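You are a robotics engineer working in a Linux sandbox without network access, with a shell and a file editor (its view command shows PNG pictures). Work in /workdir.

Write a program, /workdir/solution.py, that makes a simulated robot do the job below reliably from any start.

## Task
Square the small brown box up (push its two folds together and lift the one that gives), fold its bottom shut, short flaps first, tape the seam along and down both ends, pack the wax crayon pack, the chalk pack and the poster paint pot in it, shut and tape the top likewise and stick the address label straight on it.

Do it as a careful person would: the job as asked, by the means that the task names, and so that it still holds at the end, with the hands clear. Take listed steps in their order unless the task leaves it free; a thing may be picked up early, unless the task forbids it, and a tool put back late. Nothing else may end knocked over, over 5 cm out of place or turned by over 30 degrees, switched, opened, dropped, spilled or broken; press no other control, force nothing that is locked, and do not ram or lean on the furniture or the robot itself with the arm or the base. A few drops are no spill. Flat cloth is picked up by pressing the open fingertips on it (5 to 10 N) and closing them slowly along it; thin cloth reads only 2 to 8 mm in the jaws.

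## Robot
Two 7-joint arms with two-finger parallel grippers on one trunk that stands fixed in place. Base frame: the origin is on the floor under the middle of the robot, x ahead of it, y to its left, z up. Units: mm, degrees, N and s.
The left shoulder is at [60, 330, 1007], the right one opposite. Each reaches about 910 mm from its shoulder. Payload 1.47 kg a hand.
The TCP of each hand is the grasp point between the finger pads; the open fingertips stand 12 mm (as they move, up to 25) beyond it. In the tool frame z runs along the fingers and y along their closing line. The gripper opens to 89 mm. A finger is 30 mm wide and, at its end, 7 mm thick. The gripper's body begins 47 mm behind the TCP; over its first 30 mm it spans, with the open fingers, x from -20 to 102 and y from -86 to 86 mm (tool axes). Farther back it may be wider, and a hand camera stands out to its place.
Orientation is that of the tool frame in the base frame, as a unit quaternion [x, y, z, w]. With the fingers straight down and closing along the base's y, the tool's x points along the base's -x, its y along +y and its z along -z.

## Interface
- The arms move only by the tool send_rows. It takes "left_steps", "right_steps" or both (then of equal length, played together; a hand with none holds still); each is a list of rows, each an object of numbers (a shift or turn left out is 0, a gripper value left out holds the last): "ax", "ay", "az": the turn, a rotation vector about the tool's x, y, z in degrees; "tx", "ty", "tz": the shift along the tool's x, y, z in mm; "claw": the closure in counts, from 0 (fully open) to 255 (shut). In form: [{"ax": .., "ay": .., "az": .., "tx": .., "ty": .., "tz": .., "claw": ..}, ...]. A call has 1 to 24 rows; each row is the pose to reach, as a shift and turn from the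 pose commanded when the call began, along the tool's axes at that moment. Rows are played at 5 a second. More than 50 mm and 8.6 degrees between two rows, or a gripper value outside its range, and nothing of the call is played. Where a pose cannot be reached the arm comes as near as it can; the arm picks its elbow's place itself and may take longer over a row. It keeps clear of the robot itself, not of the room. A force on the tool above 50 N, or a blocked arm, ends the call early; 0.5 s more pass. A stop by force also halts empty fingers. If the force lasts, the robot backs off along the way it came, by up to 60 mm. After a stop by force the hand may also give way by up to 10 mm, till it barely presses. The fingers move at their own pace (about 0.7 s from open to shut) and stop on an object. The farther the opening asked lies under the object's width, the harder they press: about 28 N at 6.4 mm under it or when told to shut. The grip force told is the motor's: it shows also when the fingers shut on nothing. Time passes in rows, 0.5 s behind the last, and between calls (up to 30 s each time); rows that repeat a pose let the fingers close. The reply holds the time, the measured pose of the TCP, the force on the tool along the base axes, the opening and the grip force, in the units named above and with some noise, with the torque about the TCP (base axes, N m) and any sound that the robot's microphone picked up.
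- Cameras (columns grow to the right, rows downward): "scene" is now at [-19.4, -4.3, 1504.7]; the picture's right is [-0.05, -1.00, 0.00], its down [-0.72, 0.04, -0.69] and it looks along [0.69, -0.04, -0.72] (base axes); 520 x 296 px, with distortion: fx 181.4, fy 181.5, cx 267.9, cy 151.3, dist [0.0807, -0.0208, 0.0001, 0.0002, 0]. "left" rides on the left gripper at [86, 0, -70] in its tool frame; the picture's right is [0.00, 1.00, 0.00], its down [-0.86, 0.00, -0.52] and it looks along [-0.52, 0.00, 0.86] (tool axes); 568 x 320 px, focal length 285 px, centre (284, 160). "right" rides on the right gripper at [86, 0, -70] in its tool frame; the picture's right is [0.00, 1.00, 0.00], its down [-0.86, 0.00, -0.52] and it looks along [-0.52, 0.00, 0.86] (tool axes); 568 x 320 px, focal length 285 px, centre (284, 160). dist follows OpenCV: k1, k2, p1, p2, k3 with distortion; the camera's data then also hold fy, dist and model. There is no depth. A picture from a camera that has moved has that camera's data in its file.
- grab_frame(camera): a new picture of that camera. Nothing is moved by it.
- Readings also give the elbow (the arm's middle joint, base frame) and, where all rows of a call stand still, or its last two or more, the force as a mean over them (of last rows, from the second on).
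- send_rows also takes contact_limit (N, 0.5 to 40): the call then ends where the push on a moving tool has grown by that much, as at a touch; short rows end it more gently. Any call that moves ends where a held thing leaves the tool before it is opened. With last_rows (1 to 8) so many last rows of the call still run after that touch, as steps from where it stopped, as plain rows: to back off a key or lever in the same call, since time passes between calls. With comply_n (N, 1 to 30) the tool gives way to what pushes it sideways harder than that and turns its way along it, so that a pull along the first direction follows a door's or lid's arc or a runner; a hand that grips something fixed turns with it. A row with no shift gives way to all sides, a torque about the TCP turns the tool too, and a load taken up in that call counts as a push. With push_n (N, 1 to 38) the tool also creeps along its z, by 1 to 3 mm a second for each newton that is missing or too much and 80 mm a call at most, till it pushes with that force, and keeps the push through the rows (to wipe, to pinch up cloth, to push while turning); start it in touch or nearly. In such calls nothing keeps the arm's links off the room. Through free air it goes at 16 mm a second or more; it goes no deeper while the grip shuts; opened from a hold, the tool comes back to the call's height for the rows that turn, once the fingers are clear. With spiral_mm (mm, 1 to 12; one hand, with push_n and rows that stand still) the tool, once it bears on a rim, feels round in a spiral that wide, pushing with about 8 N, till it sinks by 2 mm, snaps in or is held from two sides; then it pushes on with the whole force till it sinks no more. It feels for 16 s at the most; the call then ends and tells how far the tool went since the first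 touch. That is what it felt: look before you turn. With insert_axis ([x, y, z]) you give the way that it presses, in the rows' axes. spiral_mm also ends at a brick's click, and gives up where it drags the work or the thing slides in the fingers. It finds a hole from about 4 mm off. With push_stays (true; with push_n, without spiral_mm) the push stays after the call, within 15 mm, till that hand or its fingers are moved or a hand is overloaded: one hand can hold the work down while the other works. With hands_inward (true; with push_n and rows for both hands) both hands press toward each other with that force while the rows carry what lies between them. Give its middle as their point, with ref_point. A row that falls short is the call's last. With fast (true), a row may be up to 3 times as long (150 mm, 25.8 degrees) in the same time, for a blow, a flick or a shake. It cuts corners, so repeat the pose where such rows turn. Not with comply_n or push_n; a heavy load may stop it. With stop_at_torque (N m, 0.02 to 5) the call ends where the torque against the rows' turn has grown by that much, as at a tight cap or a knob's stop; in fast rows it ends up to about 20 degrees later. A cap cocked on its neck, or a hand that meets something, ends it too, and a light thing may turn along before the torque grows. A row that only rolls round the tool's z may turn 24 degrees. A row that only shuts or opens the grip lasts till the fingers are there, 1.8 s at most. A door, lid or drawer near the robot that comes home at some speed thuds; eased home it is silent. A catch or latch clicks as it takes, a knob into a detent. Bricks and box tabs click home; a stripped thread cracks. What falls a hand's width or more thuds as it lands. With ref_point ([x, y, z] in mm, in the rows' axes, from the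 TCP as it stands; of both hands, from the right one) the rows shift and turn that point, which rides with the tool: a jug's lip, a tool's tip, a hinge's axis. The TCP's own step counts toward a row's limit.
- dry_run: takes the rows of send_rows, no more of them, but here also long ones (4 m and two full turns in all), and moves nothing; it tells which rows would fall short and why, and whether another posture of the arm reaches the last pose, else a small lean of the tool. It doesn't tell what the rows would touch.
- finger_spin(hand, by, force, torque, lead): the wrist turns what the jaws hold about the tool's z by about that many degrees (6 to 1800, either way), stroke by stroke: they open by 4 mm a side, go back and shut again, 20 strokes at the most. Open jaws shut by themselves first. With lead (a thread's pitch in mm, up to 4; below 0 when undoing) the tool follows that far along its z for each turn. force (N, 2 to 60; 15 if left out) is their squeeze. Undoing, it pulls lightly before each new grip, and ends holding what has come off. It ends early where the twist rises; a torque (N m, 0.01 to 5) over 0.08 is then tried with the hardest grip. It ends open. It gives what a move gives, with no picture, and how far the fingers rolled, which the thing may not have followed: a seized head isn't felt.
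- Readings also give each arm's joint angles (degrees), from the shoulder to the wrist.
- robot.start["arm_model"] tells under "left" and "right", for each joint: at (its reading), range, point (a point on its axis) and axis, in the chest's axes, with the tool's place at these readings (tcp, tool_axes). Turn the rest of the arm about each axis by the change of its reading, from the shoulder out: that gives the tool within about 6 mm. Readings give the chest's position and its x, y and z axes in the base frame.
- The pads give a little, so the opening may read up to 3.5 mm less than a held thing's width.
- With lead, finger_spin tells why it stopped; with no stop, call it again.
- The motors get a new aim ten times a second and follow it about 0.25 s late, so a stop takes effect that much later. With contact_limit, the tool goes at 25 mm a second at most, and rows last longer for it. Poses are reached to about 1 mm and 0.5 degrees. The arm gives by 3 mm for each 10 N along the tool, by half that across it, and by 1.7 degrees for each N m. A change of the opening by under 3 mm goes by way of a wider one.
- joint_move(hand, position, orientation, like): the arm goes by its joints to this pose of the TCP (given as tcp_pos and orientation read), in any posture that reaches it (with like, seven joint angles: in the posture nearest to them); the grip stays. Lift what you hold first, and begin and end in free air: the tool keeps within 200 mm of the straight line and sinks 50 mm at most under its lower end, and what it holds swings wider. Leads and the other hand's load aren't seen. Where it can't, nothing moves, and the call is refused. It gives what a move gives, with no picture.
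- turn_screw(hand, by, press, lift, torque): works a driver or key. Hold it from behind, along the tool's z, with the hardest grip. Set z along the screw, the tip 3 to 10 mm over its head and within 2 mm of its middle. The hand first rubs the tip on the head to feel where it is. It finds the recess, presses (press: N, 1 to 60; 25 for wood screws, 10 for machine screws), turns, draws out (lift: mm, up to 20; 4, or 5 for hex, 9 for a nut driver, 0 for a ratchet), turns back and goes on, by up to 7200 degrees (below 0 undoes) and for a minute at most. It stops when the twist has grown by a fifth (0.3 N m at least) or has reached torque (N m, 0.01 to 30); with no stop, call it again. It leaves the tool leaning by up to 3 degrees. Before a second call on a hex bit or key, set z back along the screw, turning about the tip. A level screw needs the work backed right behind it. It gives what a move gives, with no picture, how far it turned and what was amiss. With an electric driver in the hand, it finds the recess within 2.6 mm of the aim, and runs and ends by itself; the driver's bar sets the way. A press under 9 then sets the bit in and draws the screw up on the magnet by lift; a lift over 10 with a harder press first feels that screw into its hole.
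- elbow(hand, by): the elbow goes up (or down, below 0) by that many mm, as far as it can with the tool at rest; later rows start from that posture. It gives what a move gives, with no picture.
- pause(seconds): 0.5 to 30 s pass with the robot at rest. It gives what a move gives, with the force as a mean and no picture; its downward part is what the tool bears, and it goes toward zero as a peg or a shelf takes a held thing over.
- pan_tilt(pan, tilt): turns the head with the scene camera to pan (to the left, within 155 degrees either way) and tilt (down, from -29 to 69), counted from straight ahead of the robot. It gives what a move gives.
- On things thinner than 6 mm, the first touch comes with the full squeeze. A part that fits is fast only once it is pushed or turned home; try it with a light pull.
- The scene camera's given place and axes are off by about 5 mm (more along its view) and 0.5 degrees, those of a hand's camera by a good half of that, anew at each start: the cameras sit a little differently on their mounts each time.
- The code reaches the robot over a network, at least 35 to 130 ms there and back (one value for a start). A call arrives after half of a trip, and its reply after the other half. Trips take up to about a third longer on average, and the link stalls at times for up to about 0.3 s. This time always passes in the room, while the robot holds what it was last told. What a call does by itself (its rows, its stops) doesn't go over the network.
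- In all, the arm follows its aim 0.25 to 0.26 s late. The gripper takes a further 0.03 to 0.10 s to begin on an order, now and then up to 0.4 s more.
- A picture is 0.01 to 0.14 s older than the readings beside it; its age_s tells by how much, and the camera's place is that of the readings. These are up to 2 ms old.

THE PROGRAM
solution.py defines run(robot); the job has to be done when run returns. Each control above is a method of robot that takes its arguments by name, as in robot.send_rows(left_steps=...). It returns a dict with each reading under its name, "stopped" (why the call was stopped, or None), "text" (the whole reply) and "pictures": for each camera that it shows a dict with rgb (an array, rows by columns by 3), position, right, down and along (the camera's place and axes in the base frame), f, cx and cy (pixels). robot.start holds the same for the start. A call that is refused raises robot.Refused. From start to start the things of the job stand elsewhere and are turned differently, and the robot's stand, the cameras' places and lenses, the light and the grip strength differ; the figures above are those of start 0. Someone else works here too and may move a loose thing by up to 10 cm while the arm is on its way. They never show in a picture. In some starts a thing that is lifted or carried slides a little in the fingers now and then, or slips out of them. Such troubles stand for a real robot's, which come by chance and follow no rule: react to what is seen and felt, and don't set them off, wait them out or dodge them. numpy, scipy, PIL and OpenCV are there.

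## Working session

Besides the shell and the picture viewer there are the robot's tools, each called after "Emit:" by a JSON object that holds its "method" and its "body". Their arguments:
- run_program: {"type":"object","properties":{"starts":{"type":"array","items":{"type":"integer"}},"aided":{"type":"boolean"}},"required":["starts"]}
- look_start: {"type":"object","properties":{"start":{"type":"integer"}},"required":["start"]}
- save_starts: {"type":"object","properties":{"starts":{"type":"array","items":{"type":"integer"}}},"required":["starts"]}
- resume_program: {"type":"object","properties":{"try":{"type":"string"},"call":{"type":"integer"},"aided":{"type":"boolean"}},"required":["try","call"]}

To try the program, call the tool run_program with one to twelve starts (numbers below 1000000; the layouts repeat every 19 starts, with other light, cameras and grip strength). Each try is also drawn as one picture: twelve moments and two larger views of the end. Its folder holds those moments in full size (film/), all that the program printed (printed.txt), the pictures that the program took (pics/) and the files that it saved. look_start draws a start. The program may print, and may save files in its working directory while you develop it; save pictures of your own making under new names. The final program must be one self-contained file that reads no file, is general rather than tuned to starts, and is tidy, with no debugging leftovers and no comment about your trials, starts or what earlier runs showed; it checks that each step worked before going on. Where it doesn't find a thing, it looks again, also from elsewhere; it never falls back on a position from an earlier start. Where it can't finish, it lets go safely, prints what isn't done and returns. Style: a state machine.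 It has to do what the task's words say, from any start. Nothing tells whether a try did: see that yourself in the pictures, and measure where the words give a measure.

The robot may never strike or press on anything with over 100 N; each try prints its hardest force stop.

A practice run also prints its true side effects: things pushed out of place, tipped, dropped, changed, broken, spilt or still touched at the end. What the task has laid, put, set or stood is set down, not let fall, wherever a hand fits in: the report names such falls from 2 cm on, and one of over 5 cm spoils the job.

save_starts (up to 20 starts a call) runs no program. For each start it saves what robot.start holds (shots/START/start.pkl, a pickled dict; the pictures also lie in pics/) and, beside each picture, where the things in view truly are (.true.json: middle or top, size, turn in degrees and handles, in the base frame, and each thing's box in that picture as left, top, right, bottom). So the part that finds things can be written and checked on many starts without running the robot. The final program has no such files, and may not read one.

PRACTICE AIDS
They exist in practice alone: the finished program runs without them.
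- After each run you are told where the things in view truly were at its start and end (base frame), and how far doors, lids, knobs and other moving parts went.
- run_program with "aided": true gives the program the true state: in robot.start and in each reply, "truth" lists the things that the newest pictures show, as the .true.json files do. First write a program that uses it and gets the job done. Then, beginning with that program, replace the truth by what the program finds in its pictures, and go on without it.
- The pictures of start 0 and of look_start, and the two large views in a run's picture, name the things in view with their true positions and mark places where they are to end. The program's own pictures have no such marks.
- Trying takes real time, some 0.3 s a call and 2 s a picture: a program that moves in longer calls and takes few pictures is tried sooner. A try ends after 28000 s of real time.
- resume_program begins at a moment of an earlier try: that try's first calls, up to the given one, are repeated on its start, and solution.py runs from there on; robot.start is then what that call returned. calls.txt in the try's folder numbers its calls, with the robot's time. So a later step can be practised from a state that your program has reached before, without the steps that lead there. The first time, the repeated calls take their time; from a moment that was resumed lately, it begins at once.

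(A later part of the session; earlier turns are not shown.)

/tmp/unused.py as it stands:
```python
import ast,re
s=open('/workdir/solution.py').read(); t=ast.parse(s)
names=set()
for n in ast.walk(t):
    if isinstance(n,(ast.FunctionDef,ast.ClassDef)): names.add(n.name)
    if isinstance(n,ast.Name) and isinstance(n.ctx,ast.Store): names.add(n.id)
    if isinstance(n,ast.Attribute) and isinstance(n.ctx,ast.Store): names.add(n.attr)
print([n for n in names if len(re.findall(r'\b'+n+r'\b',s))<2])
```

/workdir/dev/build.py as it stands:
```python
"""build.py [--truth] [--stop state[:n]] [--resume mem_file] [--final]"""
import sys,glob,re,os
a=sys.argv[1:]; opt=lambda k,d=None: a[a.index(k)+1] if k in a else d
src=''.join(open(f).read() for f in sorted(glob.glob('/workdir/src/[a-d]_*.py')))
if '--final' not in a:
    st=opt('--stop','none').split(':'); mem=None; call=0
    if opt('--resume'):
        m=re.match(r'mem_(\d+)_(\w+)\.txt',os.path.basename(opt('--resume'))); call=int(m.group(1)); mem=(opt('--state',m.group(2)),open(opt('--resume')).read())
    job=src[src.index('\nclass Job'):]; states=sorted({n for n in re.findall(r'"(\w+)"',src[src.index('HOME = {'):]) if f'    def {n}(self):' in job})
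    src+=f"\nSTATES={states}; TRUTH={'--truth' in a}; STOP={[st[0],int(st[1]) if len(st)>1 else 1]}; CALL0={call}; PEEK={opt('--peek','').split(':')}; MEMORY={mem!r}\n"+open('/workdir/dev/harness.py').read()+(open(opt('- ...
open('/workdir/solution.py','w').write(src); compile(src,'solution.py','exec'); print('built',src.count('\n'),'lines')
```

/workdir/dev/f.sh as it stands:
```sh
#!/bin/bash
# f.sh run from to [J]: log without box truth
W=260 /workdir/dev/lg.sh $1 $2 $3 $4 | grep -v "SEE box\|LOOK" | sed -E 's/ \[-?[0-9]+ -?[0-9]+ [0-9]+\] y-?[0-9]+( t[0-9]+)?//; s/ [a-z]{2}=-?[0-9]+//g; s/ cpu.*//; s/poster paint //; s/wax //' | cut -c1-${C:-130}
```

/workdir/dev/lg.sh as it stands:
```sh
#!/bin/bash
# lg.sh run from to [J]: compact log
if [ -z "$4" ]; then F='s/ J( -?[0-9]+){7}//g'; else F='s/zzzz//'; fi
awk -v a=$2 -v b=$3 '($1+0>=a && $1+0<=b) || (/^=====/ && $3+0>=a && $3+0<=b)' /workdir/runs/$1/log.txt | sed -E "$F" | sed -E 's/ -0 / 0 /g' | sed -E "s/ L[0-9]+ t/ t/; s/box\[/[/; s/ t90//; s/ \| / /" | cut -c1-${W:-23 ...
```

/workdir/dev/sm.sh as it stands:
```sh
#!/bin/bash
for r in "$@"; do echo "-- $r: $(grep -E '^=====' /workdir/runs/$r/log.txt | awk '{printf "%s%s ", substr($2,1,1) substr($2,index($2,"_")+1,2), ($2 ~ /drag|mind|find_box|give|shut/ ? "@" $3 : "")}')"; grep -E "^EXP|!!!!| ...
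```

```bash
cd /workdir && cat src/d_job.py | sed -n 481,900p
```

```text
        need(arms.go("right", at(-112, low, lean), touch=2, step=2), "the roller did not meet the box")
        self.gun_grasp = self.gun_grasp.shifted((end + self.roller_place()[0]) / sin(-lean) * X)
        arms.heard.clear()
        arms.go("right", [at(6.5 - end, low, lean)] * 4 + [at(8 - end, 0, lean)], step=3, loaded=True)
        arms.go("right", [at(-end - 4, 3, lean), at(-end, 16, -35), at(-108, 19, -5)], step=5, loaded=True)
        need(arms.go("right", at(-108, -2, -5), touch=2.5, step=2), "the roller did not meet the seam")
        self.gun_grasp = self.gun_grasp.shifted((ROLLER - self.roller_place()[1]) * X)
        arms.go("right", [at(-108, ROLLER, -5)] * 4 + [at(0, ROLLER, -5)], step=6, push=-7 * Z)
        need("rip" in arms.heard, "the tape did not take on the box")

        hold = touching(box.point(25, 58), box.leaning(35, 30, heading(box.angle - 56)), -Z)
        arms.shift("left", 30 * Z, step=15)
        arms.go("left", [hold.shifted(45 * Z + 70 * box.along + 20 * box.across), hold.shifted(25 * Z)], 0)
        arms.go("left", hold.shifted(4 * Z), step=10)
        arms.press("left", 20)

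        arms.go("right", [at(40, ROLLER, 10), at(70, ROLLER, 20), at(112, ROLLER, 28)], step=6, push=-7 * Z)
        arms.go("right", [at(end - 6, 20, 50), at(end + 6, 8, 75), at(end + 7, -6, 85)], step=5)
        need(arms.go("right", at(end - 14, -6, 85), touch=2, step=2), "the roller did not meet the near end")
        end = self.roller_place()[0]
        arms.go("right", [at(end - 6, -6, 85)] * 6 + [at(end - 6, -56, 85)], step=3, loaded=True)
        arms.heard.clear()
        arms.go("right", at(end + 1, -56, 85), loaded=True)
        for tilt in (55, 48, 44, 40, 36, 32, 28):
            blade = 26.1 * cos(tilt) - 11.3 * sin(tilt)
            arms.go("right", at(end - 2 + max(0, blade - ROLLER), -56, tilt), step=8, swing=3, loaded=True)
            if "snap" in arms.heard:
                break
        arms.go("right", at(152, -56, tilt), step=6, loaded=True)
        arms.go("right", [at(165, 40, 30), at(0, 80, 10)], step=20)
        need("snap" in arms.heard, "the tape was not cut")
        arms.shift("left", 50 * Z + 10 * box.across, step=15)
        self.taped = True
        return "lay_gun"

    def lay_gun(self):
        """Lay the gun in its place or, if that takes another grasp, as near to it as this one reaches."""
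        arms, grasp = self.arms, self.gun_grasp
        spot = self.gun_home.hand(grasp if self.taped else Gun.grasp(WORKING_TILT)).backed(45)
        self.gun = replace(self.gun_home, roller=self.gun_home.roller + within_reach("right", spot, 4).p - spot.p)
        aloft = arms.pose("right").p[2] > 900
        if aloft:
            arms.go("right", self.gun_raising()[::-1], step=20, swing=4)
        else:
            arms.go("right", [arms.pose("right").shifted(4 * Z), self.gun.hand(grasp, 4)], step=10, swing=3)
        need(arms.go("right", self.gun.hand(grasp, -14), touch=6), "the gun did not come to rest")
        arms.grip("right", 44)
        arms.go("right", [arms.pose("right").backed(45), within_reach("right", arms.pose("right").backed(90))])
        astray = norm(self.gun.roller - self.gun_home.roller) > 30
        if astray and not self.box.bottom_up if self.taped else not aloft:
            return "take_gun"
        arms.go("right", BY_THE_GUN)
        return "check_tape" if self.taped else "check_flaps"

    def check_tape(self):
        """See that the tape runs along the seam and down both ends."""
        box = self.observe_box(*HANDS)
        self.arms.go("right", reachable("right", (looking(box.point(along, -190, 130), box.point(-70, 0, -30), box.angle - 160)
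                                                  for along in range(-260, -150, 10))), gently=True)
        near, far = self.look(*HANDS)
        self.arms.go("right", self.box_view("right"))
        self.go_home("left")

        def covered(view, along, up):
            seam, beside = (np.nanmedian(view.tint_at("brown", [box.point(along, across, up) for across in strip]))
                            for strip in ((-8, -4, 0, 4, 8), (-55, -45, 45, 55)))
            return seam - beside > 0.4

        end = HALF_LENGTH + CARD / 2
        self.taped = covered(far, -end, -28) and covered(near, end, -28) and all(covered(near, along, 0) for along in (-90, 0, 90))
        need(self.taped, "the tape does not run all the way")
        self.achieve("shut and tape the " + ("bottom" if box.bottom_up else "top"))
        return "turn_over" if box.bottom_up else "take_label"

    def turn_over(self):
        """Pinch one of the flaps that the box stands on, and turn the box onto its bottom."""
        arms, box = self.arms, self.box
        goal = Box(self.work_place, WORK_ANGLE, bottom_up=False)

        def turned(angle):
            share = np.clip((angle - 30) / 120, 0, 1)
            R = turn(Z, share * (goal.angle - box.angle)) @ turn(box.along, angle)
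            middle = box.foot + share * (goal.foot - box.foot) + (90 + 45 * np.sqrt(abs(sin(angle)))) * Z
            return Pose(middle + R @ (100 * box.along - HALF_WIDTH * box.across - 71 * Z), R @ frame(-box.along, Z))

        def clear_of(pose):
            return Pose(pose.backed(80).p + 110 * Z, turn(box.across, 25) @ pose.R)

        pinch = turned(0)
        hold = fingertips_at(box.point(-10), upright(box.angle - 180), FULL_OPENING)
        aside = Pose(np.array([540.0, 40.0, 1000.0]), upright(-35, 80))
        arms.go("left", [LEVEL, aside, clear_of(pinch)], 26)
        arms.go("right", [hold.shifted(60 * Z), hold.shifted(3 * Z)], step=25)
        arms.press("right", 22)
        sway = (4.5, 7, 2, 9, 4.5)[self.setbacks["turn_over"]]      # the short flap gives way only between upright long ones
        arms.go("right", arms.aim["right"].shifted(-sway * box.across), loaded=True)
        arms.go("left", [pinch.backed(55), pinch.backed(42)], step=25)
        need(not arms.go("left", pinch, step=4, touch=7.5), "the fingers did not get round the flap")
        arms.take("left", "flap", CARD)
        arms.shift("right", 30 * Z, step=20)
        arms.go("right", Pose(HOME["right"].p + [60, -40, 0], upright(-80)))
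        arms.go("left", [turned(angle) for angle in (2, 6, *range(15, 166, 15), 172)], step=15)
        arms.go("left", turned(180).shifted(12 * Z), step=8)
        need(arms.go("left", turned(180).shifted(-14 * Z), touch=6), "the box did not come to stand")
        steady = Pose(arms.pose("left").p - 140 * goal.along, goal.leaning(10, 0, -goal.along))
        arms.go("right", [within_reach("right", steady.shifted(110 * Z)), steady.backed(55), steady], 34, step=25)
        need(1.5 < arms.grip("right", 0) < 7, "the fingers missed the flap")
        arms.grip("left", 12)
        arms.go("left", arms.pose("left").backed(55), step=10)
        arms.grip("right", 24)
        arms.go("right", arms.pose("right").backed(60), step=15)
        self.go_home("left", [clear_of(turned(180)), Pose(aside.p + [20, 80, 30], aside.R @ turn(Z, -90)), LEVEL])
        self.box, self.taped = replace(goal, flaps={**goal.flaps, "near": 17.0}), False
        self.observe_box("right")
        return "spread_flaps"

    def spread_flaps(self):
        """Open the hand inside the box, which bends the long flaps out of its way."""
        arms, box = self.arms, self.box

        def inside(up):
            return Pose(box.point(15, 0, up), upright(box.angle - 90))

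        arms.go("right", inside(130), 20)
        need(not arms.go("right", inside(-25), touch=5), "the hand did not get into the box")
        for opening, up in ((55, -29), (68, -35), (80, -41), (FULL_OPENING, -47)):
            arms.go("right", inside(up), opening, loaded=True)
        arms.grip("right", 20)
        arms.go("right", inside(140))
        return "find_goods"

    # ---- packing

    def route(self, hand, start, goal):
        """A way high enough over all things, on which the hand turns by way of straight ahead."""
        twists, middle = [twist(hand, pose) for pose in (start, goal)], (start.p + goal.p) / 2
        middle = Pose(middle, upright(bearing(middle - SHOULDERS[hand]) + np.mean(twists)))
        way = [start, middle, goal] if abs(twists[0] - twists[1]) > 70 else [start, goal]
        track = np.linspace(at_height(start.p, TABLE + 50), at_height(goal.p, TABLE + 50), 12)
        height = TABLE + (260 if self.box.blocks()[0].distance(track) < 110 else 150)
        return [within_reach(hand, pose) for pose in [pose.at_height(max(height, pose.p[2])) for pose in way] + [goal]]

    def travel(self, hand, goal):
        self.arms.go(hand, self.route(hand, self.arms.pose(hand), goal), step=35, gently=True)

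    def feasible(self, plan):
        start, end = (plan.pose_at(spot) for spot in (plan.good, plan.spot))
        way = self.route(plan.hand, self.arms.pose(plan.hand), start.backed(110)) + [start]
        if plan.state == "fetch":
            way += self.route(plan.hand, start.backed(110), end.backed(110))
        return self.arms.can_go(plan.hand, way + [end])

    def is_inside(self, name):
        """Whether a look down into the box shows clearly more of the good's tint than the last one."""
        box, before = self.box, self.tint_areas[name]
        self.travel("right", view_from_above("right", box.foot, 420, box.angle - 90))
        view, = self.look("right")
        floor = [box.point(along, across, -50) for along in range(-96, 97, 4) for across in range(-64, 65, 4)]
        for good in GOODS:
            tints = view.tint_at(TINTS[good], floor)
            self.tint_areas[good] = 16 * int(np.sum(tints > np.nanmedian(tints) + (3 if good == POT else 0.5)))
        return self.tint_areas[name] > before + 500

    def spot_good(self, overview, name):
        """The good as the overview shows it on the table, or None; one of the views may have it hidden."""
        right, near, far = overview
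        for views in ([near, far], [near], [far], [right]):
            good = self.eyes.find(views, self.things[name], GOODS_EXTENT)
            if good and min(thing.distance(good.top[None]) for thing in (self.box.blocks()[0], self.things[FEEDER])) > 10:
                return good
        return None

    def find_goods(self):
        """See whether the good last moved is in the box, find the others and plan for the next."""
        if self.plan and self.plan.hand == "right" and self.is_inside(self.plan.good.name):
            good = self.things.pop(self.plan.good.name)
            self.achieve(f"pack the {good.name}")
            self.stack += good.size[2] * (good.name != POT)
        self.plan = None
        self.observe_box("right")
        names = [name for name in GOODS if name in self.things]
        if not names:
            return "fold_short_flaps"
        for hand in HANDS:
            self.go_home(hand)
        views = self.overview()
        goods = ([good for name in names if (good := self.spot_good(views, name))]
                 or [self.seek("left", [], self.things[names[0]], GOODS_EXTENT)])
        self.things.update({good.name: good for good in goods})
        return self.plan_for(goods)

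    def plan_for(self, goods):
        """Choose which of these goods to move next, and how; tell the state that does it."""
        self.arms.go("left", HOME["left"].shifted(90 * Y))
        plans = (plan for margin in (14, 6, None) for good in goods
                 for plan in self.surroundings(but=good.name).plans(good, margin))
        self.plan = next(filter(self.feasible, plans), None)
        need(self.plan, "no hand gets at the goods")
        return self.plan.state

    def lies_as_planned(self, within):
        """Look closely at the good, fit the plan to what is seen, and tell whether little has changed."""
        plan, was = self.plan, self.plan.good
        good = self.eyes.find(self.look(plan.hand), was, (30, 30))
        need(good, f"the {was.name} is no longer where it was")
        self.things[good.name], self.plan = good, plan._replace(good=good, grasp=plan.pose_at(good))
        return good.size == was.size and norm(good.foot - was.foot) < within and abs(good.angle - was.angle) < 15

    def plan_anew(self):
        """Take the hand away, and plan for the good as the close look showed it."""
        self.withdraw(self.plan.hand)
        self.arms.grip(self.plan.hand, FULL_OPENING)
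        return self.plan_for([self.plan.good])

    def drag(self):
        """Draw a good that no hand can grasp into the open, with a fingertip on it."""
        arms, hand = self.arms, self.plan.hand
        arms.grip(hand, 0)
        self.travel(hand, self.plan.grasp.backed(110))
        if not self.lies_as_planned(25):
            return "plan_anew"
        _, good, _, tip, spot = self.plan
        need(not arms.go(hand, tip.shifted(6 * Z), touch=4), f"the finger did not get down to the {good.name}")
        need(arms.go(hand, tip.shifted(-16 * Z), touch=2, step=2), f"the finger missed the {good.name}")
        arms.shift(hand, spot.foot - good.foot, step=4, push=-3 * Z)
        arms.shift(hand, 15 * Z, step=10)
        self.things[good.name] = spot
        self.withdraw(hand)
        return "find_goods"

    def fetch(self):
        """Take the good up, looking twice on the way down whether it is still in its place."""
        arms, hand = self.arms, self.plan.hand
        self.travel(hand, self.plan.grasp.backed(110))
        for within, back in ((25, 55), (8, 45)):
            as_planned, good, grasp = self.lies_as_planned(within), self.plan.good, self.plan.grasp
            if not as_planned or self.surroundings(but=good.name).room(grasp, good.size[1] + 20) < 1:
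                return "plan_anew"
            arms.go(hand, grasp.backed(back), good.size[1] + 20)
        need(not arms.go(hand, grasp, touch=6), f"the fingers came down on the {good.name}")
        arms.take(hand, good.name, good.size[1])
        arms.go(hand, [grasp.shifted(5 * Z), within_reach(hand, grasp.backed(110))], step=20)
        return "pack" if hand == "right" else "set_down"

    def set_down(self):
        """Set the good down on the table: for the right hand to take, or back where it was."""
        arms, (_, good, hand, _, spot) = self.arms, self.plan
        pose = self.plan.pose_at(spot)
        self.travel(hand, pose.backed(110))
        arms.go(hand, pose.backed(70), step=25)
        need(arms.go(hand, [pose.shifted(10 * Z), pose.shifted(-10 * Z)], touch=3), f"the {good.name} did not come to rest")
        if arms.pose(hand).p[2] > pose.p[2] + 18 and spot is not good:
            arms.go(hand, pose.backed(80), step=15)
            self.plan = self.plan._replace(spot=good)
            raise Trouble(f"the {good.name} came down on something")
        arms.grip(hand, good.size[1] + 16)
        self.things[good.name] = spot
        arms.go(hand, pose.backed(50), step=20)
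        self.withdraw(hand)
        return "find_goods"

    def pack(self):
        """Set the good down in the box: the packs on each other, the pot beside them."""
        arms, box, good = self.arms, self.box, self.plan.good
        held = self.plan.grasp.p[2] - good.foot[2]
        if good.name == POT:
            R, base, way = upright(box.angle + 60), 0, [(-40, 150), (-47, 60), (-47, 0)]
        else:
            R, base, way = upright(box.angle - 60), self.stack, [(-5, 150), (-5, 63), (8, 28), (20, -2)]
        poses = [Pose(box.point(along, 0, up), R) for along, up in way]
        rest = poses[-1].at_height(box.foot[2] + FLOOR + base + held)
        self.travel("right", poses[0])
        arms.go("right", poses[1:] + [rest.shifted(-(10 + base) * Z)], touch=4)
        height = arms.pose("right").p[2]
        if height - held + good.size[2] > box.point()[2] - 6:
            arms.go("right", [pose for pose in poses[:0:-1] if pose.p[2] > height] + poses[:1], step=15)
            raise Trouble(f"the {good.name} did not go down into the box")
        arms.grip("right", good.size[1] + 5)
        arms.shift("right", (good.size[2] - held + 32) * Z, step=15)
        arms.grip("right", 20)
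        arms.go("right", poses[::-1], step=25)
        arms.grip("right", FULL_OPENING)
        return "find_goods"

    # ---- the label

    @staticmethod
    def edgewise(point, angle, dip, skew):
        """Fingers one over the other on a sheet that runs along the heading and dips, skew to it."""
        return Pose(point, turn(Z, angle) @ turn(Y, dip) @ turn(Z, skew) @ frame(X, Y))

    def take_label(self):
        """Pinch the label's overhanging end and lift it off the feeder."""
        arms, label = self.arms, self.things[LABEL]
        arms.go("left", view_from_above("left", label.foot, 260, label.angle), gently=True)
        label = self.seek("left", self.look("left"), label)
        self.go_home("left")
        end = label.foot - 82 * heading(label.angle)

        self.skew = next((skew for skew in range(0, -40, -5) if norm(
            self.edgewise(end, label.angle, 15, skew).backed(255).p - SHOULDERS["left"]) < 580), -40)

        def near(back, up, dip):
            return self.edgewise(end - back * heading(label.angle) + up * Z, label.angle, dip, self.skew)

        arms.go("left", [LEVEL, EDGEWISE])
        arms.swing("left", EDGEWISE, LABEL_POSTURE)
        arms.go("left", [near(70, 150, 0), near(60, 55, 0), near(31, 17, 15)], 20)
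        need(not arms.go("left", near(8, 4, 15), touch=8), "the fingers met the feeder")
        arms.grip("left", 0)
        arms.go("left", [near(3, 40, 15), near(-8, 70, 15), near(-5, 110, 10)], step=10)
        arms.go("left", near(60, 190, 0), step=15)
        arms.go("right", looking(self.box.point(0, -150, 330), label.foot, self.box.angle - 180), gently=True)
        need(self.eyes.support(self.look("right"), label) < 0.6, "the label stayed on the feeder")
        return "stick_label"

    def stick_label(self):
        """Lay the label along one long flap, from its free end on, and press it down."""
        arms = self.arms
        box = self.observe_box("right")
        way = [self.edgewise(box.point(along, 39, up), box.angle - 90, dip, self.skew) for along, up, dip in
               ((60, 140, 0), (60, 100, 0), (68, 70, 5), (78, 45, 12), (86, 25, 20), (88, 20, 25))]
        arms.move(left=way[0], right=looking(box.point(0, -200, 130), box.point(0, 39, 30), box.angle - 180),
                  step=20, gently=True)
        arms.go("left", way[1:], step=6)

        def press(along):
            pose = fingertips_at(box.point(along, 38), upright(box.angle - 180), 70)
            arms.go("right", pose.shifted(45 * Z), 70)
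            arms.go("right", pose.shifted(4 * Z), step=15)
            arms.press("right", 12, rows=6)

        press(-20)
        arms.go("left", way[-1].shifted(4 * Z), 10)
        arms.go("left", way[-1].shifted(4 * Z + 60 * box.along), step=5)
        arms.go("left", way[-1].shifted(60 * Z + 120 * box.along), step=20)
        for along in (35, -38):
            arms.shift("right", 25 * Z, step=20)
            press(along)
        arms.shift("right", 60 * Z, step=20)
        arms.go("left", EDGEWISE)
        return "check_label"

    def check_label(self):
        """See that the label lies straight on the box."""
        box = self.observe_box("right")
        label = self.eyes.find(self.look("right"), Thing(LABEL, box.point(0, 39), box.angle + 90, SIZES[LABEL]), (60, 60))
        self.go_home("right")
        if not label:
            return "mind_label"
        need(abs(wrap(label.angle - box.angle, 90)) < 6, "the label is askew")
        return None

    # ---- after a mishap

    def find_box(self):
        """Clear the hands, see what shape the box is in, and go on from there."""
        box, tube = self.box, self.tube
        for hand in ("right", "left"):
            self.withdraw(hand)
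        views = self.overview()[:1]
        self.arms.go("left", looking([540, 130, 1150], (box or tube).middle + 80 * Z, -75), gently=True)
        views += self.look("left")
        if not box:
            guesses = [("face_box", replace(tube, opened=2.0)), ("stand_up", replace(tube, opened=44.0)),
                       ("stand_up", replace(tube, opened=72.0)), ("fold_short_flaps", Box(self.work_place, WORK_ANGLE, True, -11.0))]
        elif self.taped:
            guesses = [("check_tape", box)] + [("spread_flaps", Box(self.work_place, WORK_ANGLE, False))] * box.bottom_up
        else:
            guesses = [("fold_short_flaps" if box.bottom_up else "spread_flaps", box.folded(20, 0)),
                       ("shut_again", box.folded(70, 48)), ("shut_again", box.folded(90, 90))]
        fits = [(*self.eyes.best_fit(views, guess, (160, 160)), state) for state, guess in guesses]
        support, fit, state = max(fits, key=lambda fit: fit[0])
        need(support > 0.58, "the box is in no shape to go on with")
        if isinstance(fit, Tube):
            self.tube = fit
        else:
            self.box, self.taped = fit, state == "check_tape"
        self.go_home("left")
        return state

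    def mind_gun(self):
        """Lay the gun down if it is still held; else look for it under the hand."""
        arms, pose = self.arms, self.arms.pose("right")
        if "right" in arms.carrying:
            if self.box.blocks()[1].distance(pose.p[None]) < 180:
                along, up = self.roller_place()
                pose = pose.shifted(10 * np.sign(along) * self.box.along)
                arms.go("right", [pose, pose.shifted(max(0, 60 - up) * Z), self.gun_on_box(0, 80, 10)], step=15)
            return "lay_gun"
        if pose.p[2] > TABLE + 60 and arms.opening("right") < 10:
            self.gun = Gun(at_height(pose.p, TABLE + 29) + 178 * heading(-15), -15)
        self.withdraw("right")
        return "take_gun"

    def mind_goods(self):
        """Set down a good that is still held, and look the goods over anew."""
        if self.arms.carrying:
            return "set_down"
        for hand in ("right", "left"):
            self.withdraw(hand)
        self.arms.grip("right", FULL_OPENING)
        return "find_goods"

    def mind_label(self):
        for hand in ("right", "left"):
            self.withdraw(hand)
        return "take_label"

    def give_up(self):
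        for hand in ("right", "left"):
            with contextlib.suppress(Trouble):
                self.withdraw(hand)
        print("Not done:", "; ".join(step for step in STEPS if step not in self.done))
        return None


def run(robot):
    Job(Arms(robot), Eyes()).run()
```

```bash
cd /workdir && dev/sm.sh 085_start217; cat runs/085_start217/log.txt | head -80 | cut -c1-220
```

```text
-- 085_start217: fgo ddr@406 pan ddr@416 fgo ddr@441 fgo ffe sdo fgo ffe ppa mgo@511 sdo fgo ffe ppa fgo 
410 SEE chalk pack sup 0.49 688 -43 754 a63.6  err -4.1 -1.2 0.6 BIG;463 SEE chalk pack sup 0.91 684 17 748 a62.6  err 5.0 32.8 0.6 BIG;467 SEE chalk pack sup 1.00 684 17 748 a62.2  err 4.8 33.5 0.2 BIG;469 SEE chalk pack sup 1.00 684 17 748 a62.1  err 4.8 33.2 0.1 BIG;!!!!! TROUBLE 509 [1715] the chalk pack did not go down into the box;
===== find_goods 391
392 L1613 t805 |r 599 -213 1048 F -1 0 0 w88 J 2 1 20 110 -33 56 74 | bt=-7 ft=-10 lt=13
393 LOOK v393_find_goods_r box[676 -177 784] y-37 t90 bt=-7 ft=-10 lt=13 rw=92
394 L1618 t809 |r 556 -329 1046 F -0 -0 -0 w88 J -8 4 8 100 -1 77 128 | box[676 -177 784] y-37 t90 bt=-7 ft=-10 lt=13 rw=92
395 LOOK v395_find_goods_r box[676 -177 784] y-37 t90 bt=-7 ft=-10 lt=13 rw=92
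395 SEE box sup 0.92 627 -237 732 a53.0 shear -1.9 flaps -0 13 -15 -7 err 0.2 -0.7 -0.0 0.5 cpu 0.2
396 L1623 t810 |l 590 330 1060 F -0 -1 0 w89 J -1 10 1 90 -0 80 0 | box[676 -177 784] y-37 t90 bt=-7 ft=-10 lt=13 rw=92
397 L1623 t811 |l 590 329 1060 F 0 -0 -1 w89 J -1 10 1 90 -0 80 0 | box[676 -177 784] y-37 t90 bt=-7 ft=-10 lt=13 rw=92
398 L1623 t815 |r 480 -469 1071 F 0 -0 0 w88 J -13 -7 -5 108 -0 80 -18 | box[676 -177 784] y-37 t90 bt=-7 ft=-10 lt=13 rw=92
399 L1623 t816 |r 480 -470 1071 F -1 0 0 w88 J -13 -7 -5 108 -1 79 -18 | box[676 -177 784] y-37 t90 bt=-7 ft=-10 lt=13 rw=92
400 L1624 t820 |l 558 62 1096 F 0 -0 -0 w89 J 15 -3 19 109 -21 49 44 |r 623 -401 1126 F 1 0 1 w88 J -8 -5 -0 109 7 46 -12 | box[676 -177 784] y-37 t90 bt=-7 ft=-10 lt=13 rw=92
401 LOOK v401_find_goods_r box[676 -177 784] y-37 t90 bt=-7 ft=-10 lt=13 rw=92
402 LOOK v402_find_goods_l box[676 -177 784] y-37 t90 bt=-7 ft=-10 lt=13 rw=92
403 L1624 t822 |l 666 162 1089 F -0 0 0 w89 J 7 2 10 112 -21 24 33 | box[676 -177 784] y-37 t90 bt=-7 ft=-10 lt=13 rw=92
404 LOOK v404_find_goods_l box[676 -177 784] y-37 t90 bt=-7 ft=-10 lt=13 rw=92
404 SEE chalk pack sup 0.86 692 -43 748 a63.0  err 0.4 -1.3 -0.0 cpu 0.0
404 SEE chalk pack sup 0.89 694 -44 754 a62.8  err 2.3 -1.8 -0.2 cpu 0.0
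405 L1628 t825 |l 586 417 1060 F -0 -0 -1 w89 J -8 11 -2 89 0 80 -10 | box[676 -177 784] y-37 t90 bt=-7 ft=-10 lt=13 rw=92
406 DRY every row is in reach
===== drag 406
407 L1656 t826 |l 586 418 1060 F 0 -0 0 w0 J -8 11 -2 89 0 80 -10 | box[676 -177 784] y-37 t90 bt=-7 ft=-10 lt=13 rw=92
408 L1657 t832 |l 668 -23 954 F 1 0 0 w0 J 22 37 13 73 -9 56 5 | box[676 -177 784] y-37 t90 bt=-7 ft=-10 lt=13 rw=92
409 L1657 t833 |l 668 -24 915 F -0 0 0 w0 J 22 39 12 76 -10 51 5 | box[676 -177 784] y-37 t90 bt=-7 ft=-10 lt=13
410 LOOK v410_drag_l box[676 -177 784] y-37 t90 bt=-7 ft=-10 lt=13
410 SEE chalk pack sup 0.49 688 -43 754 a63.6  err -4.1 -1.2 0.6 BIG cpu 0.1
410 SEE chalk pack sup 1.00 691 -43 748 a63.3  err -1.2 -0.7 0.3 cpu 0.0
===== plan_anew 410
411 L1649 t834 |l 668 -24 915 F 0 0 -0 w12 J 22 39 12 76 -10 51 5 | box[676 -177 784] y-37 t90 bt=-7 ft=-10 lt=13
412 L1649 t837 |l 652 -13 1087 F 1 0 -0 w12 J 23 34 13 55 -8 77 3 | box[676 -177 784] y-37 t90 bt=-7 ft=-10 lt=13 rw=92
413 L1649 t839 |l 590 329 1060 F 0 1 -0 w12 J -1 10 2 89 -0 81 0 | box[676 -177 784] y-37 t90 bt=-7 ft=-10 lt=13 rw=92
414 L1650 t842 |l 590 330 1060 F 0 -1 -1 w89 J -1 10 1 89 -0 81 0 | box[676 -177 784] y-37 t90 bt=-7 ft=-10 lt=13 rw=92
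415 L1651 t843 |l 590 420 1061 F -1 0 0 w89 J -8 12 -3 87 1 81 -10 | box[676 -177 784] y-37 t90 bt=-7 ft=-10 lt=13 rw=92
416 DRY every row is in reach
===== drag 416
417 L1656 t844 |l 590 420 1061 F -1 0 0 w0 J -8 12 -3 87 1 81 -10 | box[676 -177 784] y-37 t90 bt=-7 ft=-10 lt=13 rw=92
418 L1657 t850 |l 661 -23 944 F 0 -0 -0 w0 J 22 36 12 75 -9 55 5 | box[676 -177 784] y-37 t90 bt=-7 ft=-10 lt=13
419 L1657 t851 |l 661 -23 899 F 0 -0 -0 w0 J 22 38 12 79 -10 48 6 | box[676 -177 784] y-37 t90 bt=-7 ft=-10 lt=13
420 LOOK v420_drag_l box[676 -177 784] y-37 t90 bt=-7 ft=-10 lt=13
420 SEE chalk pack sup 1.00 691 -43 748 a63.1  err -1.0 -0.6 0.1 cpu 0.0
421 L1661 t856 |l 684 -40 803 F -0 0 -1 w0 J 24 52 10 73 -12 41 6 | box[676 -177 784] y-37 t90 ft=-10 lt=13 rw=92
422 L1662 t857 |l 685 -40 795 F 0 -0 2 w0 J 24 52 10 73 -12 40 6 | box[676 -177 784] y-37 t90 ft=-10 lt=13 rw=92 TOUCH
423 L1663 t860 |l 665 -7 794 F -1 -0 -0 w0 J 21 46 10 86 -12 35 5 | box[676 -177 784] y-37 t90 bt=-7 ft=-10 lt=13
424 L1664 t861 |l 664 -6 807 F -0 0 -0 w0 J 21 44 11 86 -11 36 5 | box[676 -177 784] y-37 t90 bt=-7 ft=-10 lt=13
425 L1666 t862 |l 665 -6 808 F 0 0 -0 w12 J 20 44 11 86 -11 36 4 | box[676 -177 784] y-37 t90 bt=-7 ft=-10 lt=13
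426 L1666 t866 |l 649 4 1090 F 1 -1 1 w12 J 20 31 14 60 -7 74 1 | box[676 -177 784] y-37 t90 bt=-7 ft=-10 lt=13 rw=92
427 L1666 t868 |l 590 331 1061 F -0 0 -0 w12 J -1 10 1 89 0 81 0 | box[676 -177 784] y-37 t90 bt=-7 ft=-10 lt=13 rw=92
===== find_goods 427
428 L1618 t873 |r 562 -331 1051 F 0 0 1 w88 J -8 4 9 99 -2 76 122 | box[676 -177 784] y-37 t90 bt=-7 ft=-10 lt=13 rw=92
429 L1618 t874 |r 558 -328 1047 F 1 0 -0 w88 J -8 4 8 100 -0 76 128 | box[676 -177 784] y-37 t90 bt=-7 ft=-10 lt=13 rw=92
430 LOOK v430_find_goods_r box[676 -177 784] y-37 t90 bt=-7 ft=-10 lt=13 rw=92
430 SEE box sup 0.85 627 -237 732 a52.9 shear -2.0 flaps -1 13 -15 -7 err 0.2 -0.9 -0.1 0.4 cpu 0.2
431 L1623 t876 |l 590 330 1060 F 0 -0 0 w12 J -1 10 2 89 -0 81 0 | box[676 -177 784] y-37 t90 bt=-7 ft=-10 lt=13 rw=92
432 L1623 t876 |l 590 330 1060 F -0 -0 -0 w12 J -1 10 2 89 -0 81 0 | box[676 -177 784] y-37 t90 bt=-7 ft=-10 lt=13 rw=92
433 L1623 t880 |r 480 -470 1070 F -1 0 0 w88 J -14 -7 -4 108 -0 79 -18 | box[676 -177 784] y-37 t90 bt=-7 ft=-10 lt=13 rw=92
434 L1623 t881 |r 480 -470 1070 F 1 0 -0 w88 J -14 -7 -4 108 -0 79 -18 | box[676 -177 784] y-37 t90 bt=-7 ft=-10 lt=13 rw=92
435 L1624 t884 |l 560 59 1096 F 0 -0 0 w89 J 15 -2 19 109 -22 49 44 |r 623 -400 1126 F -1 -0 0 w88 J -9 -5 0 109 6 46 -11 | box[676 -177 784] y-37 t90 bt=-7 ft=-10 lt=13 rw=92
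436 LOOK v436_find_goods_r box[676 -177 784] y-37 t90 bt=-7 ft=-10 lt=13 rw=92
437 LOOK v437_find_goods_l box[676 -177 784] y-37 t90 bt=-7 ft=-10 lt=13 rw=92
438 L1624 t886 |l 666 162 1089 F -0 -0 -0 w89 J 6 2 10 112 -21 24 33 | box[676 -177 784] y-37 t90 bt=-7 ft=-10 lt=13 rw=92
439 LOOK v439_find_goods_l box[676 -177 784] y-37 t90 bt=-7 ft=-10 lt=13 rw=92
439 SEE chalk pack sup 0.86 681 -16 748 a62.3  err 1.6 -0.4 0.3 cpu 0.0
439 SEE chalk pack sup 0.80 682 -17 754 a60.3  err 2.9 -1.2 -1.7 cpu 0.0
440 L1628 t888 |l 590 424 1060 F 1 1 1 w89 J -8 12 -2 87 1 81 -11 | box[676 -177 784] y-37 t90 bt=-7 ft=-10 lt=13 rw=92
441 DRY every row is in reach
===== drag 441
442 L1656 t890 |l 590 424 1060 F 0 -0 -0 w0 J -8 12 -2 87 0 81 -11 | box[676 -177 784] y-37 t90 bt=-7 ft=-10 lt=13 rw=92
443 L1657 t895 |l 648 -3 900 F 0 1 1 w0 J 20 34 12 87 -9 45 6 | box[676 -177 784] y-37 t90 bt=-7 ft=-10 lt=13
444 LOOK v444_drag_l box[676 -177 784] y-37 t90 bt=-7 ft=-10 lt=13
444 SEE chalk pack sup 1.00 679 -16 748 a62.1  err -0.2 0.0 0.1 cpu 0.0
445 L1661 t900 |l 676 -11 800 F -1 1 -0 w0 J 21 47 10 81 -11 38 6 | box[676 -177 784] y-37 t90 bt=-7 ft=-10 lt=13
446 L1662 t902 |l 672 -12 794 F 0 0 0 w0 J 22 48 10 82 -12 37 6 | box[676 -177 784] y-37 t90 bt=-7 ft=-10 lt=13 TOUCH
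447 L1663 t904 |l 674 27 793 F 0 -2 4 w0 J 18 44 11 88 -11 34 3 | box[676 -177 784] y-37 t90 bt=-7 ft=-10 lt=13
448 L1664 t906 |l 672 27 805 F 0 -1 0 w0 J 18 43 11 88 -11 35 3 | 
449 L1666 t906 |l 672 27 805 F 1 0 0 w12 J 18 43 11 88 -11 35 3 | 
450 L1666 t910 |l 662 38 1091 F -1 0 1 w12 J 17 30 14 61 -7 75 -1 | 
451 L1666 t912 |l 589 331 1060 F 0 1 0 w12 J -2 10 2 90 -0 80 0 | 
===== find_goods 451
452 L1618 t917 |r 562 -332 1051 F 0 -0 1 w88 J -8 4 9 99 -2 76 122 | 
453 L1618 t918 |r 558 -328 1048 F 0 0 0 w88 J -8 4 9 100 -1 77 128 | 
454 LOOK v454_find_goods_r 
```

View /workdir/runs/085_start217/film.png

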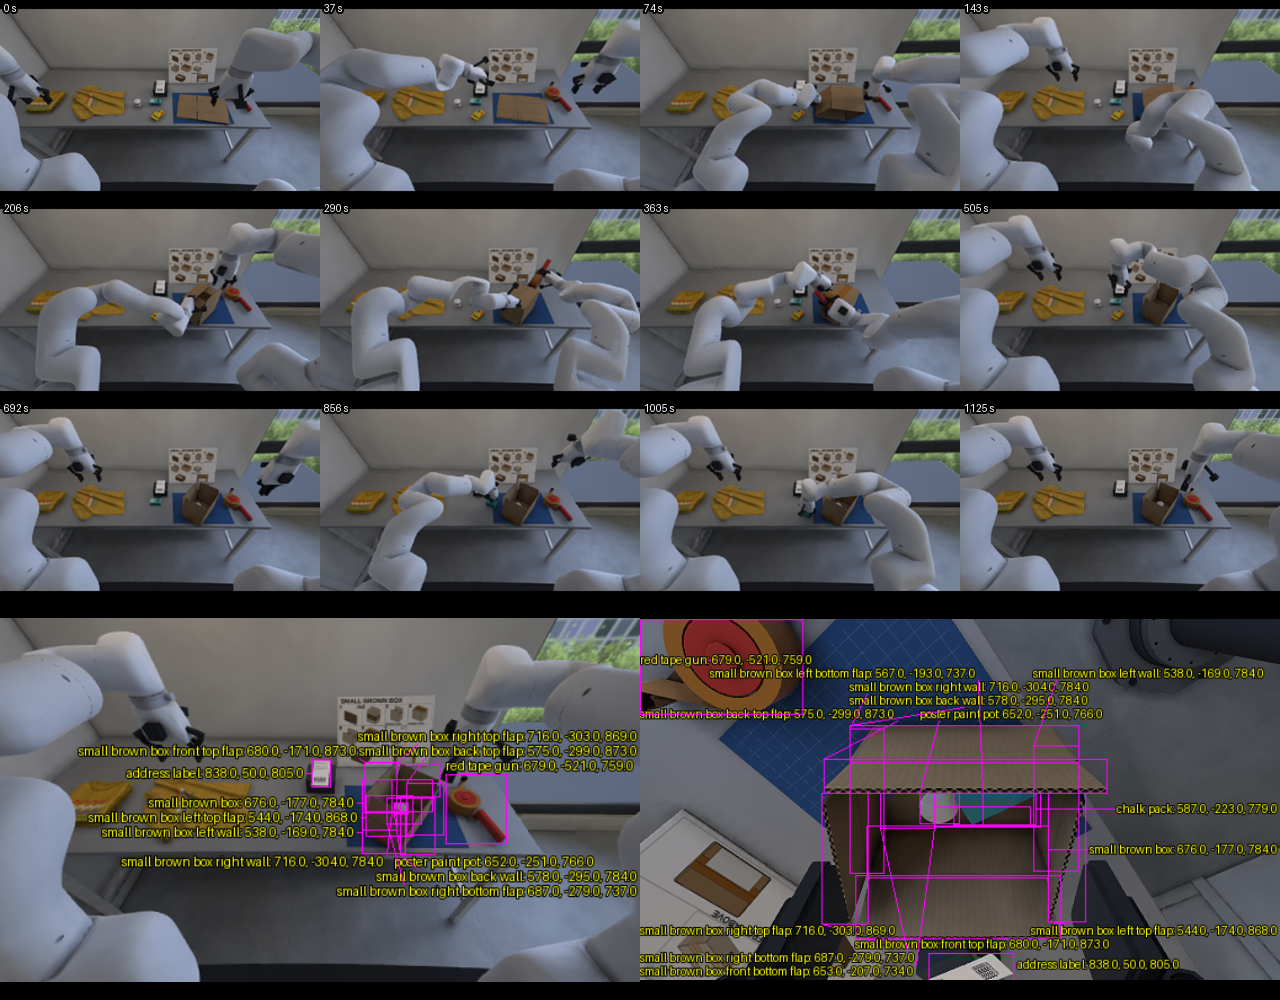

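```bash
cd /workdir && dev/f.sh 085_start217 495 556 | cut -c1-200; grep -n "pack 2\|pack 3" runs/082_start217/log.txt | head; dev/sm.sh 082_start217
```

```text
495 t990 |l 590 422 1061 F 0 0 1 w89
496 DRY every row is in reach
===== fetch 496
497 t995 |r 598 -143 995 F 0 -1 0 w88
498 t999 |r 584 -6 873 F 0 1 0 w88
499 SEE chalk pack sup 1.00 608 -19 748 a330.6  err 2.1 -1.1 0.6
500 t1000 |r 587 -7 820 F 0 -1 0 w68
501 SEE chalk pack sup 1.00 608 -19 748 a330.6  err 2.5 -1.3 0.6
502 t1001 |r 586 -8 809 F 0 0 0 w68
503 t1003 |r 588 -7 762 F 1 0 -0 w68
504 t1005 |r 589 -6 763 F 1 0 -1 w48
505 t1007 |r 586 -5 874 F 0 -1 -1 w48
===== pack 505
506 t1013 |r 606 -125 990 F 0 0 -2 w48
507 t1017 |r 628 -241 987 F 0 -0 -1 w48
508 t1024 |r 613 -225 836 F 0 -0 -1 w48 TOUCH
509 t1027 |r 629 -238 986 F 0 -0 -1 w48
===== mind_goods 511
===== set_down 511
512 t1033 |r 600 -92 990 F 0 -1 -2 w48
513 t1036 |r 585 -9 875 F -1 0 0 w48
514 t1038 |r 585 -5 835 F 0 0 0 w48
515 t1041 |r 584 -10 763 F 0 1 -1 w48 TOUCH
516 t1043 |r 584 -10 763 F 0 0 -1 w64
517 t1044 |r 583 -8 815 F 0 0 -1 w64
518 t1045 |r 583 -8 815 F 0 0 -0 w77
519 t1049 |r 583 -4 1092 F 1 0 1 w77
520 t1052 |r 480 -471 1069 F 0 -1 0 w77
===== find_goods 520
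521 t1055 |r 597 -213 1047 F 0 0 0 w77
523 t1060 |r 558 -329 1047 F 0 -1 1 w89
525 t1062 |l 590 332 1058 F 0 0 0 w89
526 t1062 |l 590 330 1060 F 1 0 -1 w89
527 t1066 |r 480 -471 1071 F 0 0 0 w89
528 t1067 |r 480 -471 1070 F -1 0 -0 w89
529 t1070 |l 558 58 1096 F 0 0 0 w89 |r 622 -399 1127 F 0 1 0 w89
532 t1072 |l 665 165 1088 F 0 -1 1 w89
533 SEE chalk pack sup 0.98 602 -22 748 a329.4  err -0.7 -1.3 -0.6
534 t1074 |l 589 420 1062 F 1 0 0 w89
535 DRY every row is in reach
===== fetch 535
536 t1080 |r 594 -144 997 F 0 -0 0 w89
537 t1084 |r 579 -11 874 F 0 1 -1 w89
538 SEE chalk pack sup 1.00 605 -22 748 a330.4  err 1.8 -0.6 0.4
539 t1085 |r 584 -10 821 F 0 0 0 w68
540 SEE chalk pack sup 1.00 605 -22 748 a330.3  err 1.8 -0.7 0.3
541 t1086 |r 583 -10 808 F 1 1 -1 w68
542 t1088 |r 582 -8 763 F 0 0 0 w68
543 t1090 |r 582 -8 763 F 1 0 -0 w48
544 t1092 |r 583 -9 873 F 1 0 -2 w48
===== pack 544
545 t1097 |r 610 -124 990 F 0 0 -1 w48
546 t1101 |r 634 -239 987 F 1 -1 -1 w48
547 t1110 |r 611 -226 794 F 0 0 1 w48 TOUCH
548 t1111 |r 610 -226 793 F 0 -1 0 w53
549 t1112 |r 610 -226 827 F 0 0 0 w53
550 t1114 |r 610 -226 827 F 0 0 -1 w20
551 t1116 |r 630 -238 986 F 0 0 -1 w20
552 t1117 |r 631 -238 986 F -2 0 0 w88
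===== find_goods 552
553 t1120 |r 597 -216 1048 F 1 0 0 w88
555 t1125 |r 559 -328 1047 F 0 0 0 w88
298:===== pack 223
343:===== pack 256
424:===== pack 318
505:===== pack 382
-- 082_start217: ssu fbo sup sup fsh flo hfl cfl tgu lgu tgu agu tta lgu cta tov sfl fgo ffe ppa mgo@226 fgo ffe ppa fgo ffe sdo mgo@289 fgo ffe ppa mgo@322 fgo ffe sdo fgo ffe ppa mgo@385 fgo ddr@406 mgo@412 fgo ddr@432 mgo@438 fgo ddr@458 mgo@464 fgo ddr@484 mgo@490 fgo ddr@510 gup@516 
9 SEE box sup 0.71 660 -271 732 a-8.3 opened 2 err -6.0 1.1 0.7 0.0 BIG;42 SEE box sup 0.79 661 -292 732 a-8.7 opened 53 err -1.3 -1.8 0.3 51.1 BIG;108 SEE tape gun sup 0.96 690 -533 759 a12.2  err -79.5 29.7 0.2 BIG;drop wax crayon pack right 597 25 990;224 RAISED the right hand lost its load t519.2 ['590 420 1062', '603 -18 990'] None ['snap', 'thud'];!!!!! TROUBLE 224 [1688] the right hand lost its load;drop poster paint pot left 616 -11 981;287 RAISED the left hand lost its load t631.0 ['627 -14 929', '623 -400 1126'] None ['thud', 'thud'];!!!!! TROUBLE 287 [1665] the left hand lost its load;drop poster paint pot right 658 -257 990;320 RAISED the right hand lost its load t686.0 ['588 422 1055', '659 -262 986'] None ['thud', 'thud'];!!!!! TROUBLE 320 [1688] the right hand lost its load;drop chalk pack right 641 -112 990;383 RAISED the right hand lost its load t792.7 ['590 420 1060', '642 -128 990'] None ['thud', 'thud'];!!!!! TROUBLE 383 [1688] the right hand lost its load;!!!!! TROUBLE 410 [1636] the finger missed the chalk pack;!!!!! TROUBLE 436 [1636] the finger missed the chalk pack;!!!!! TROUBLE 462 [1636] the finger missed the chalk pack;!!!!! TROUBLE 488 [1636] the finger missed the chalk pack;!!!!! TROUBLE 514 [1636] the finger missed the chalk pack;
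```

```bash
cd /workdir && dev/py dev/build.py --final && grep -n "log(\|EXP\|Dev\.\|open(\|truth" solution.py; dev/py /tmp/unused.py; dev/py -c "import ast;ast.parse(open('solution.py').read());import solution;print('ok')"; wc -l solution.py; rm -rf src_086; cp -r src src_086; cp solution.py dev/solution_086.py
```

```text
built 1857 lines
668:            "white": lambda: np.log(rgb.min(axis=-1) + 4) / 0.3}[tint]()
[]
ok
1857 solution.py
```

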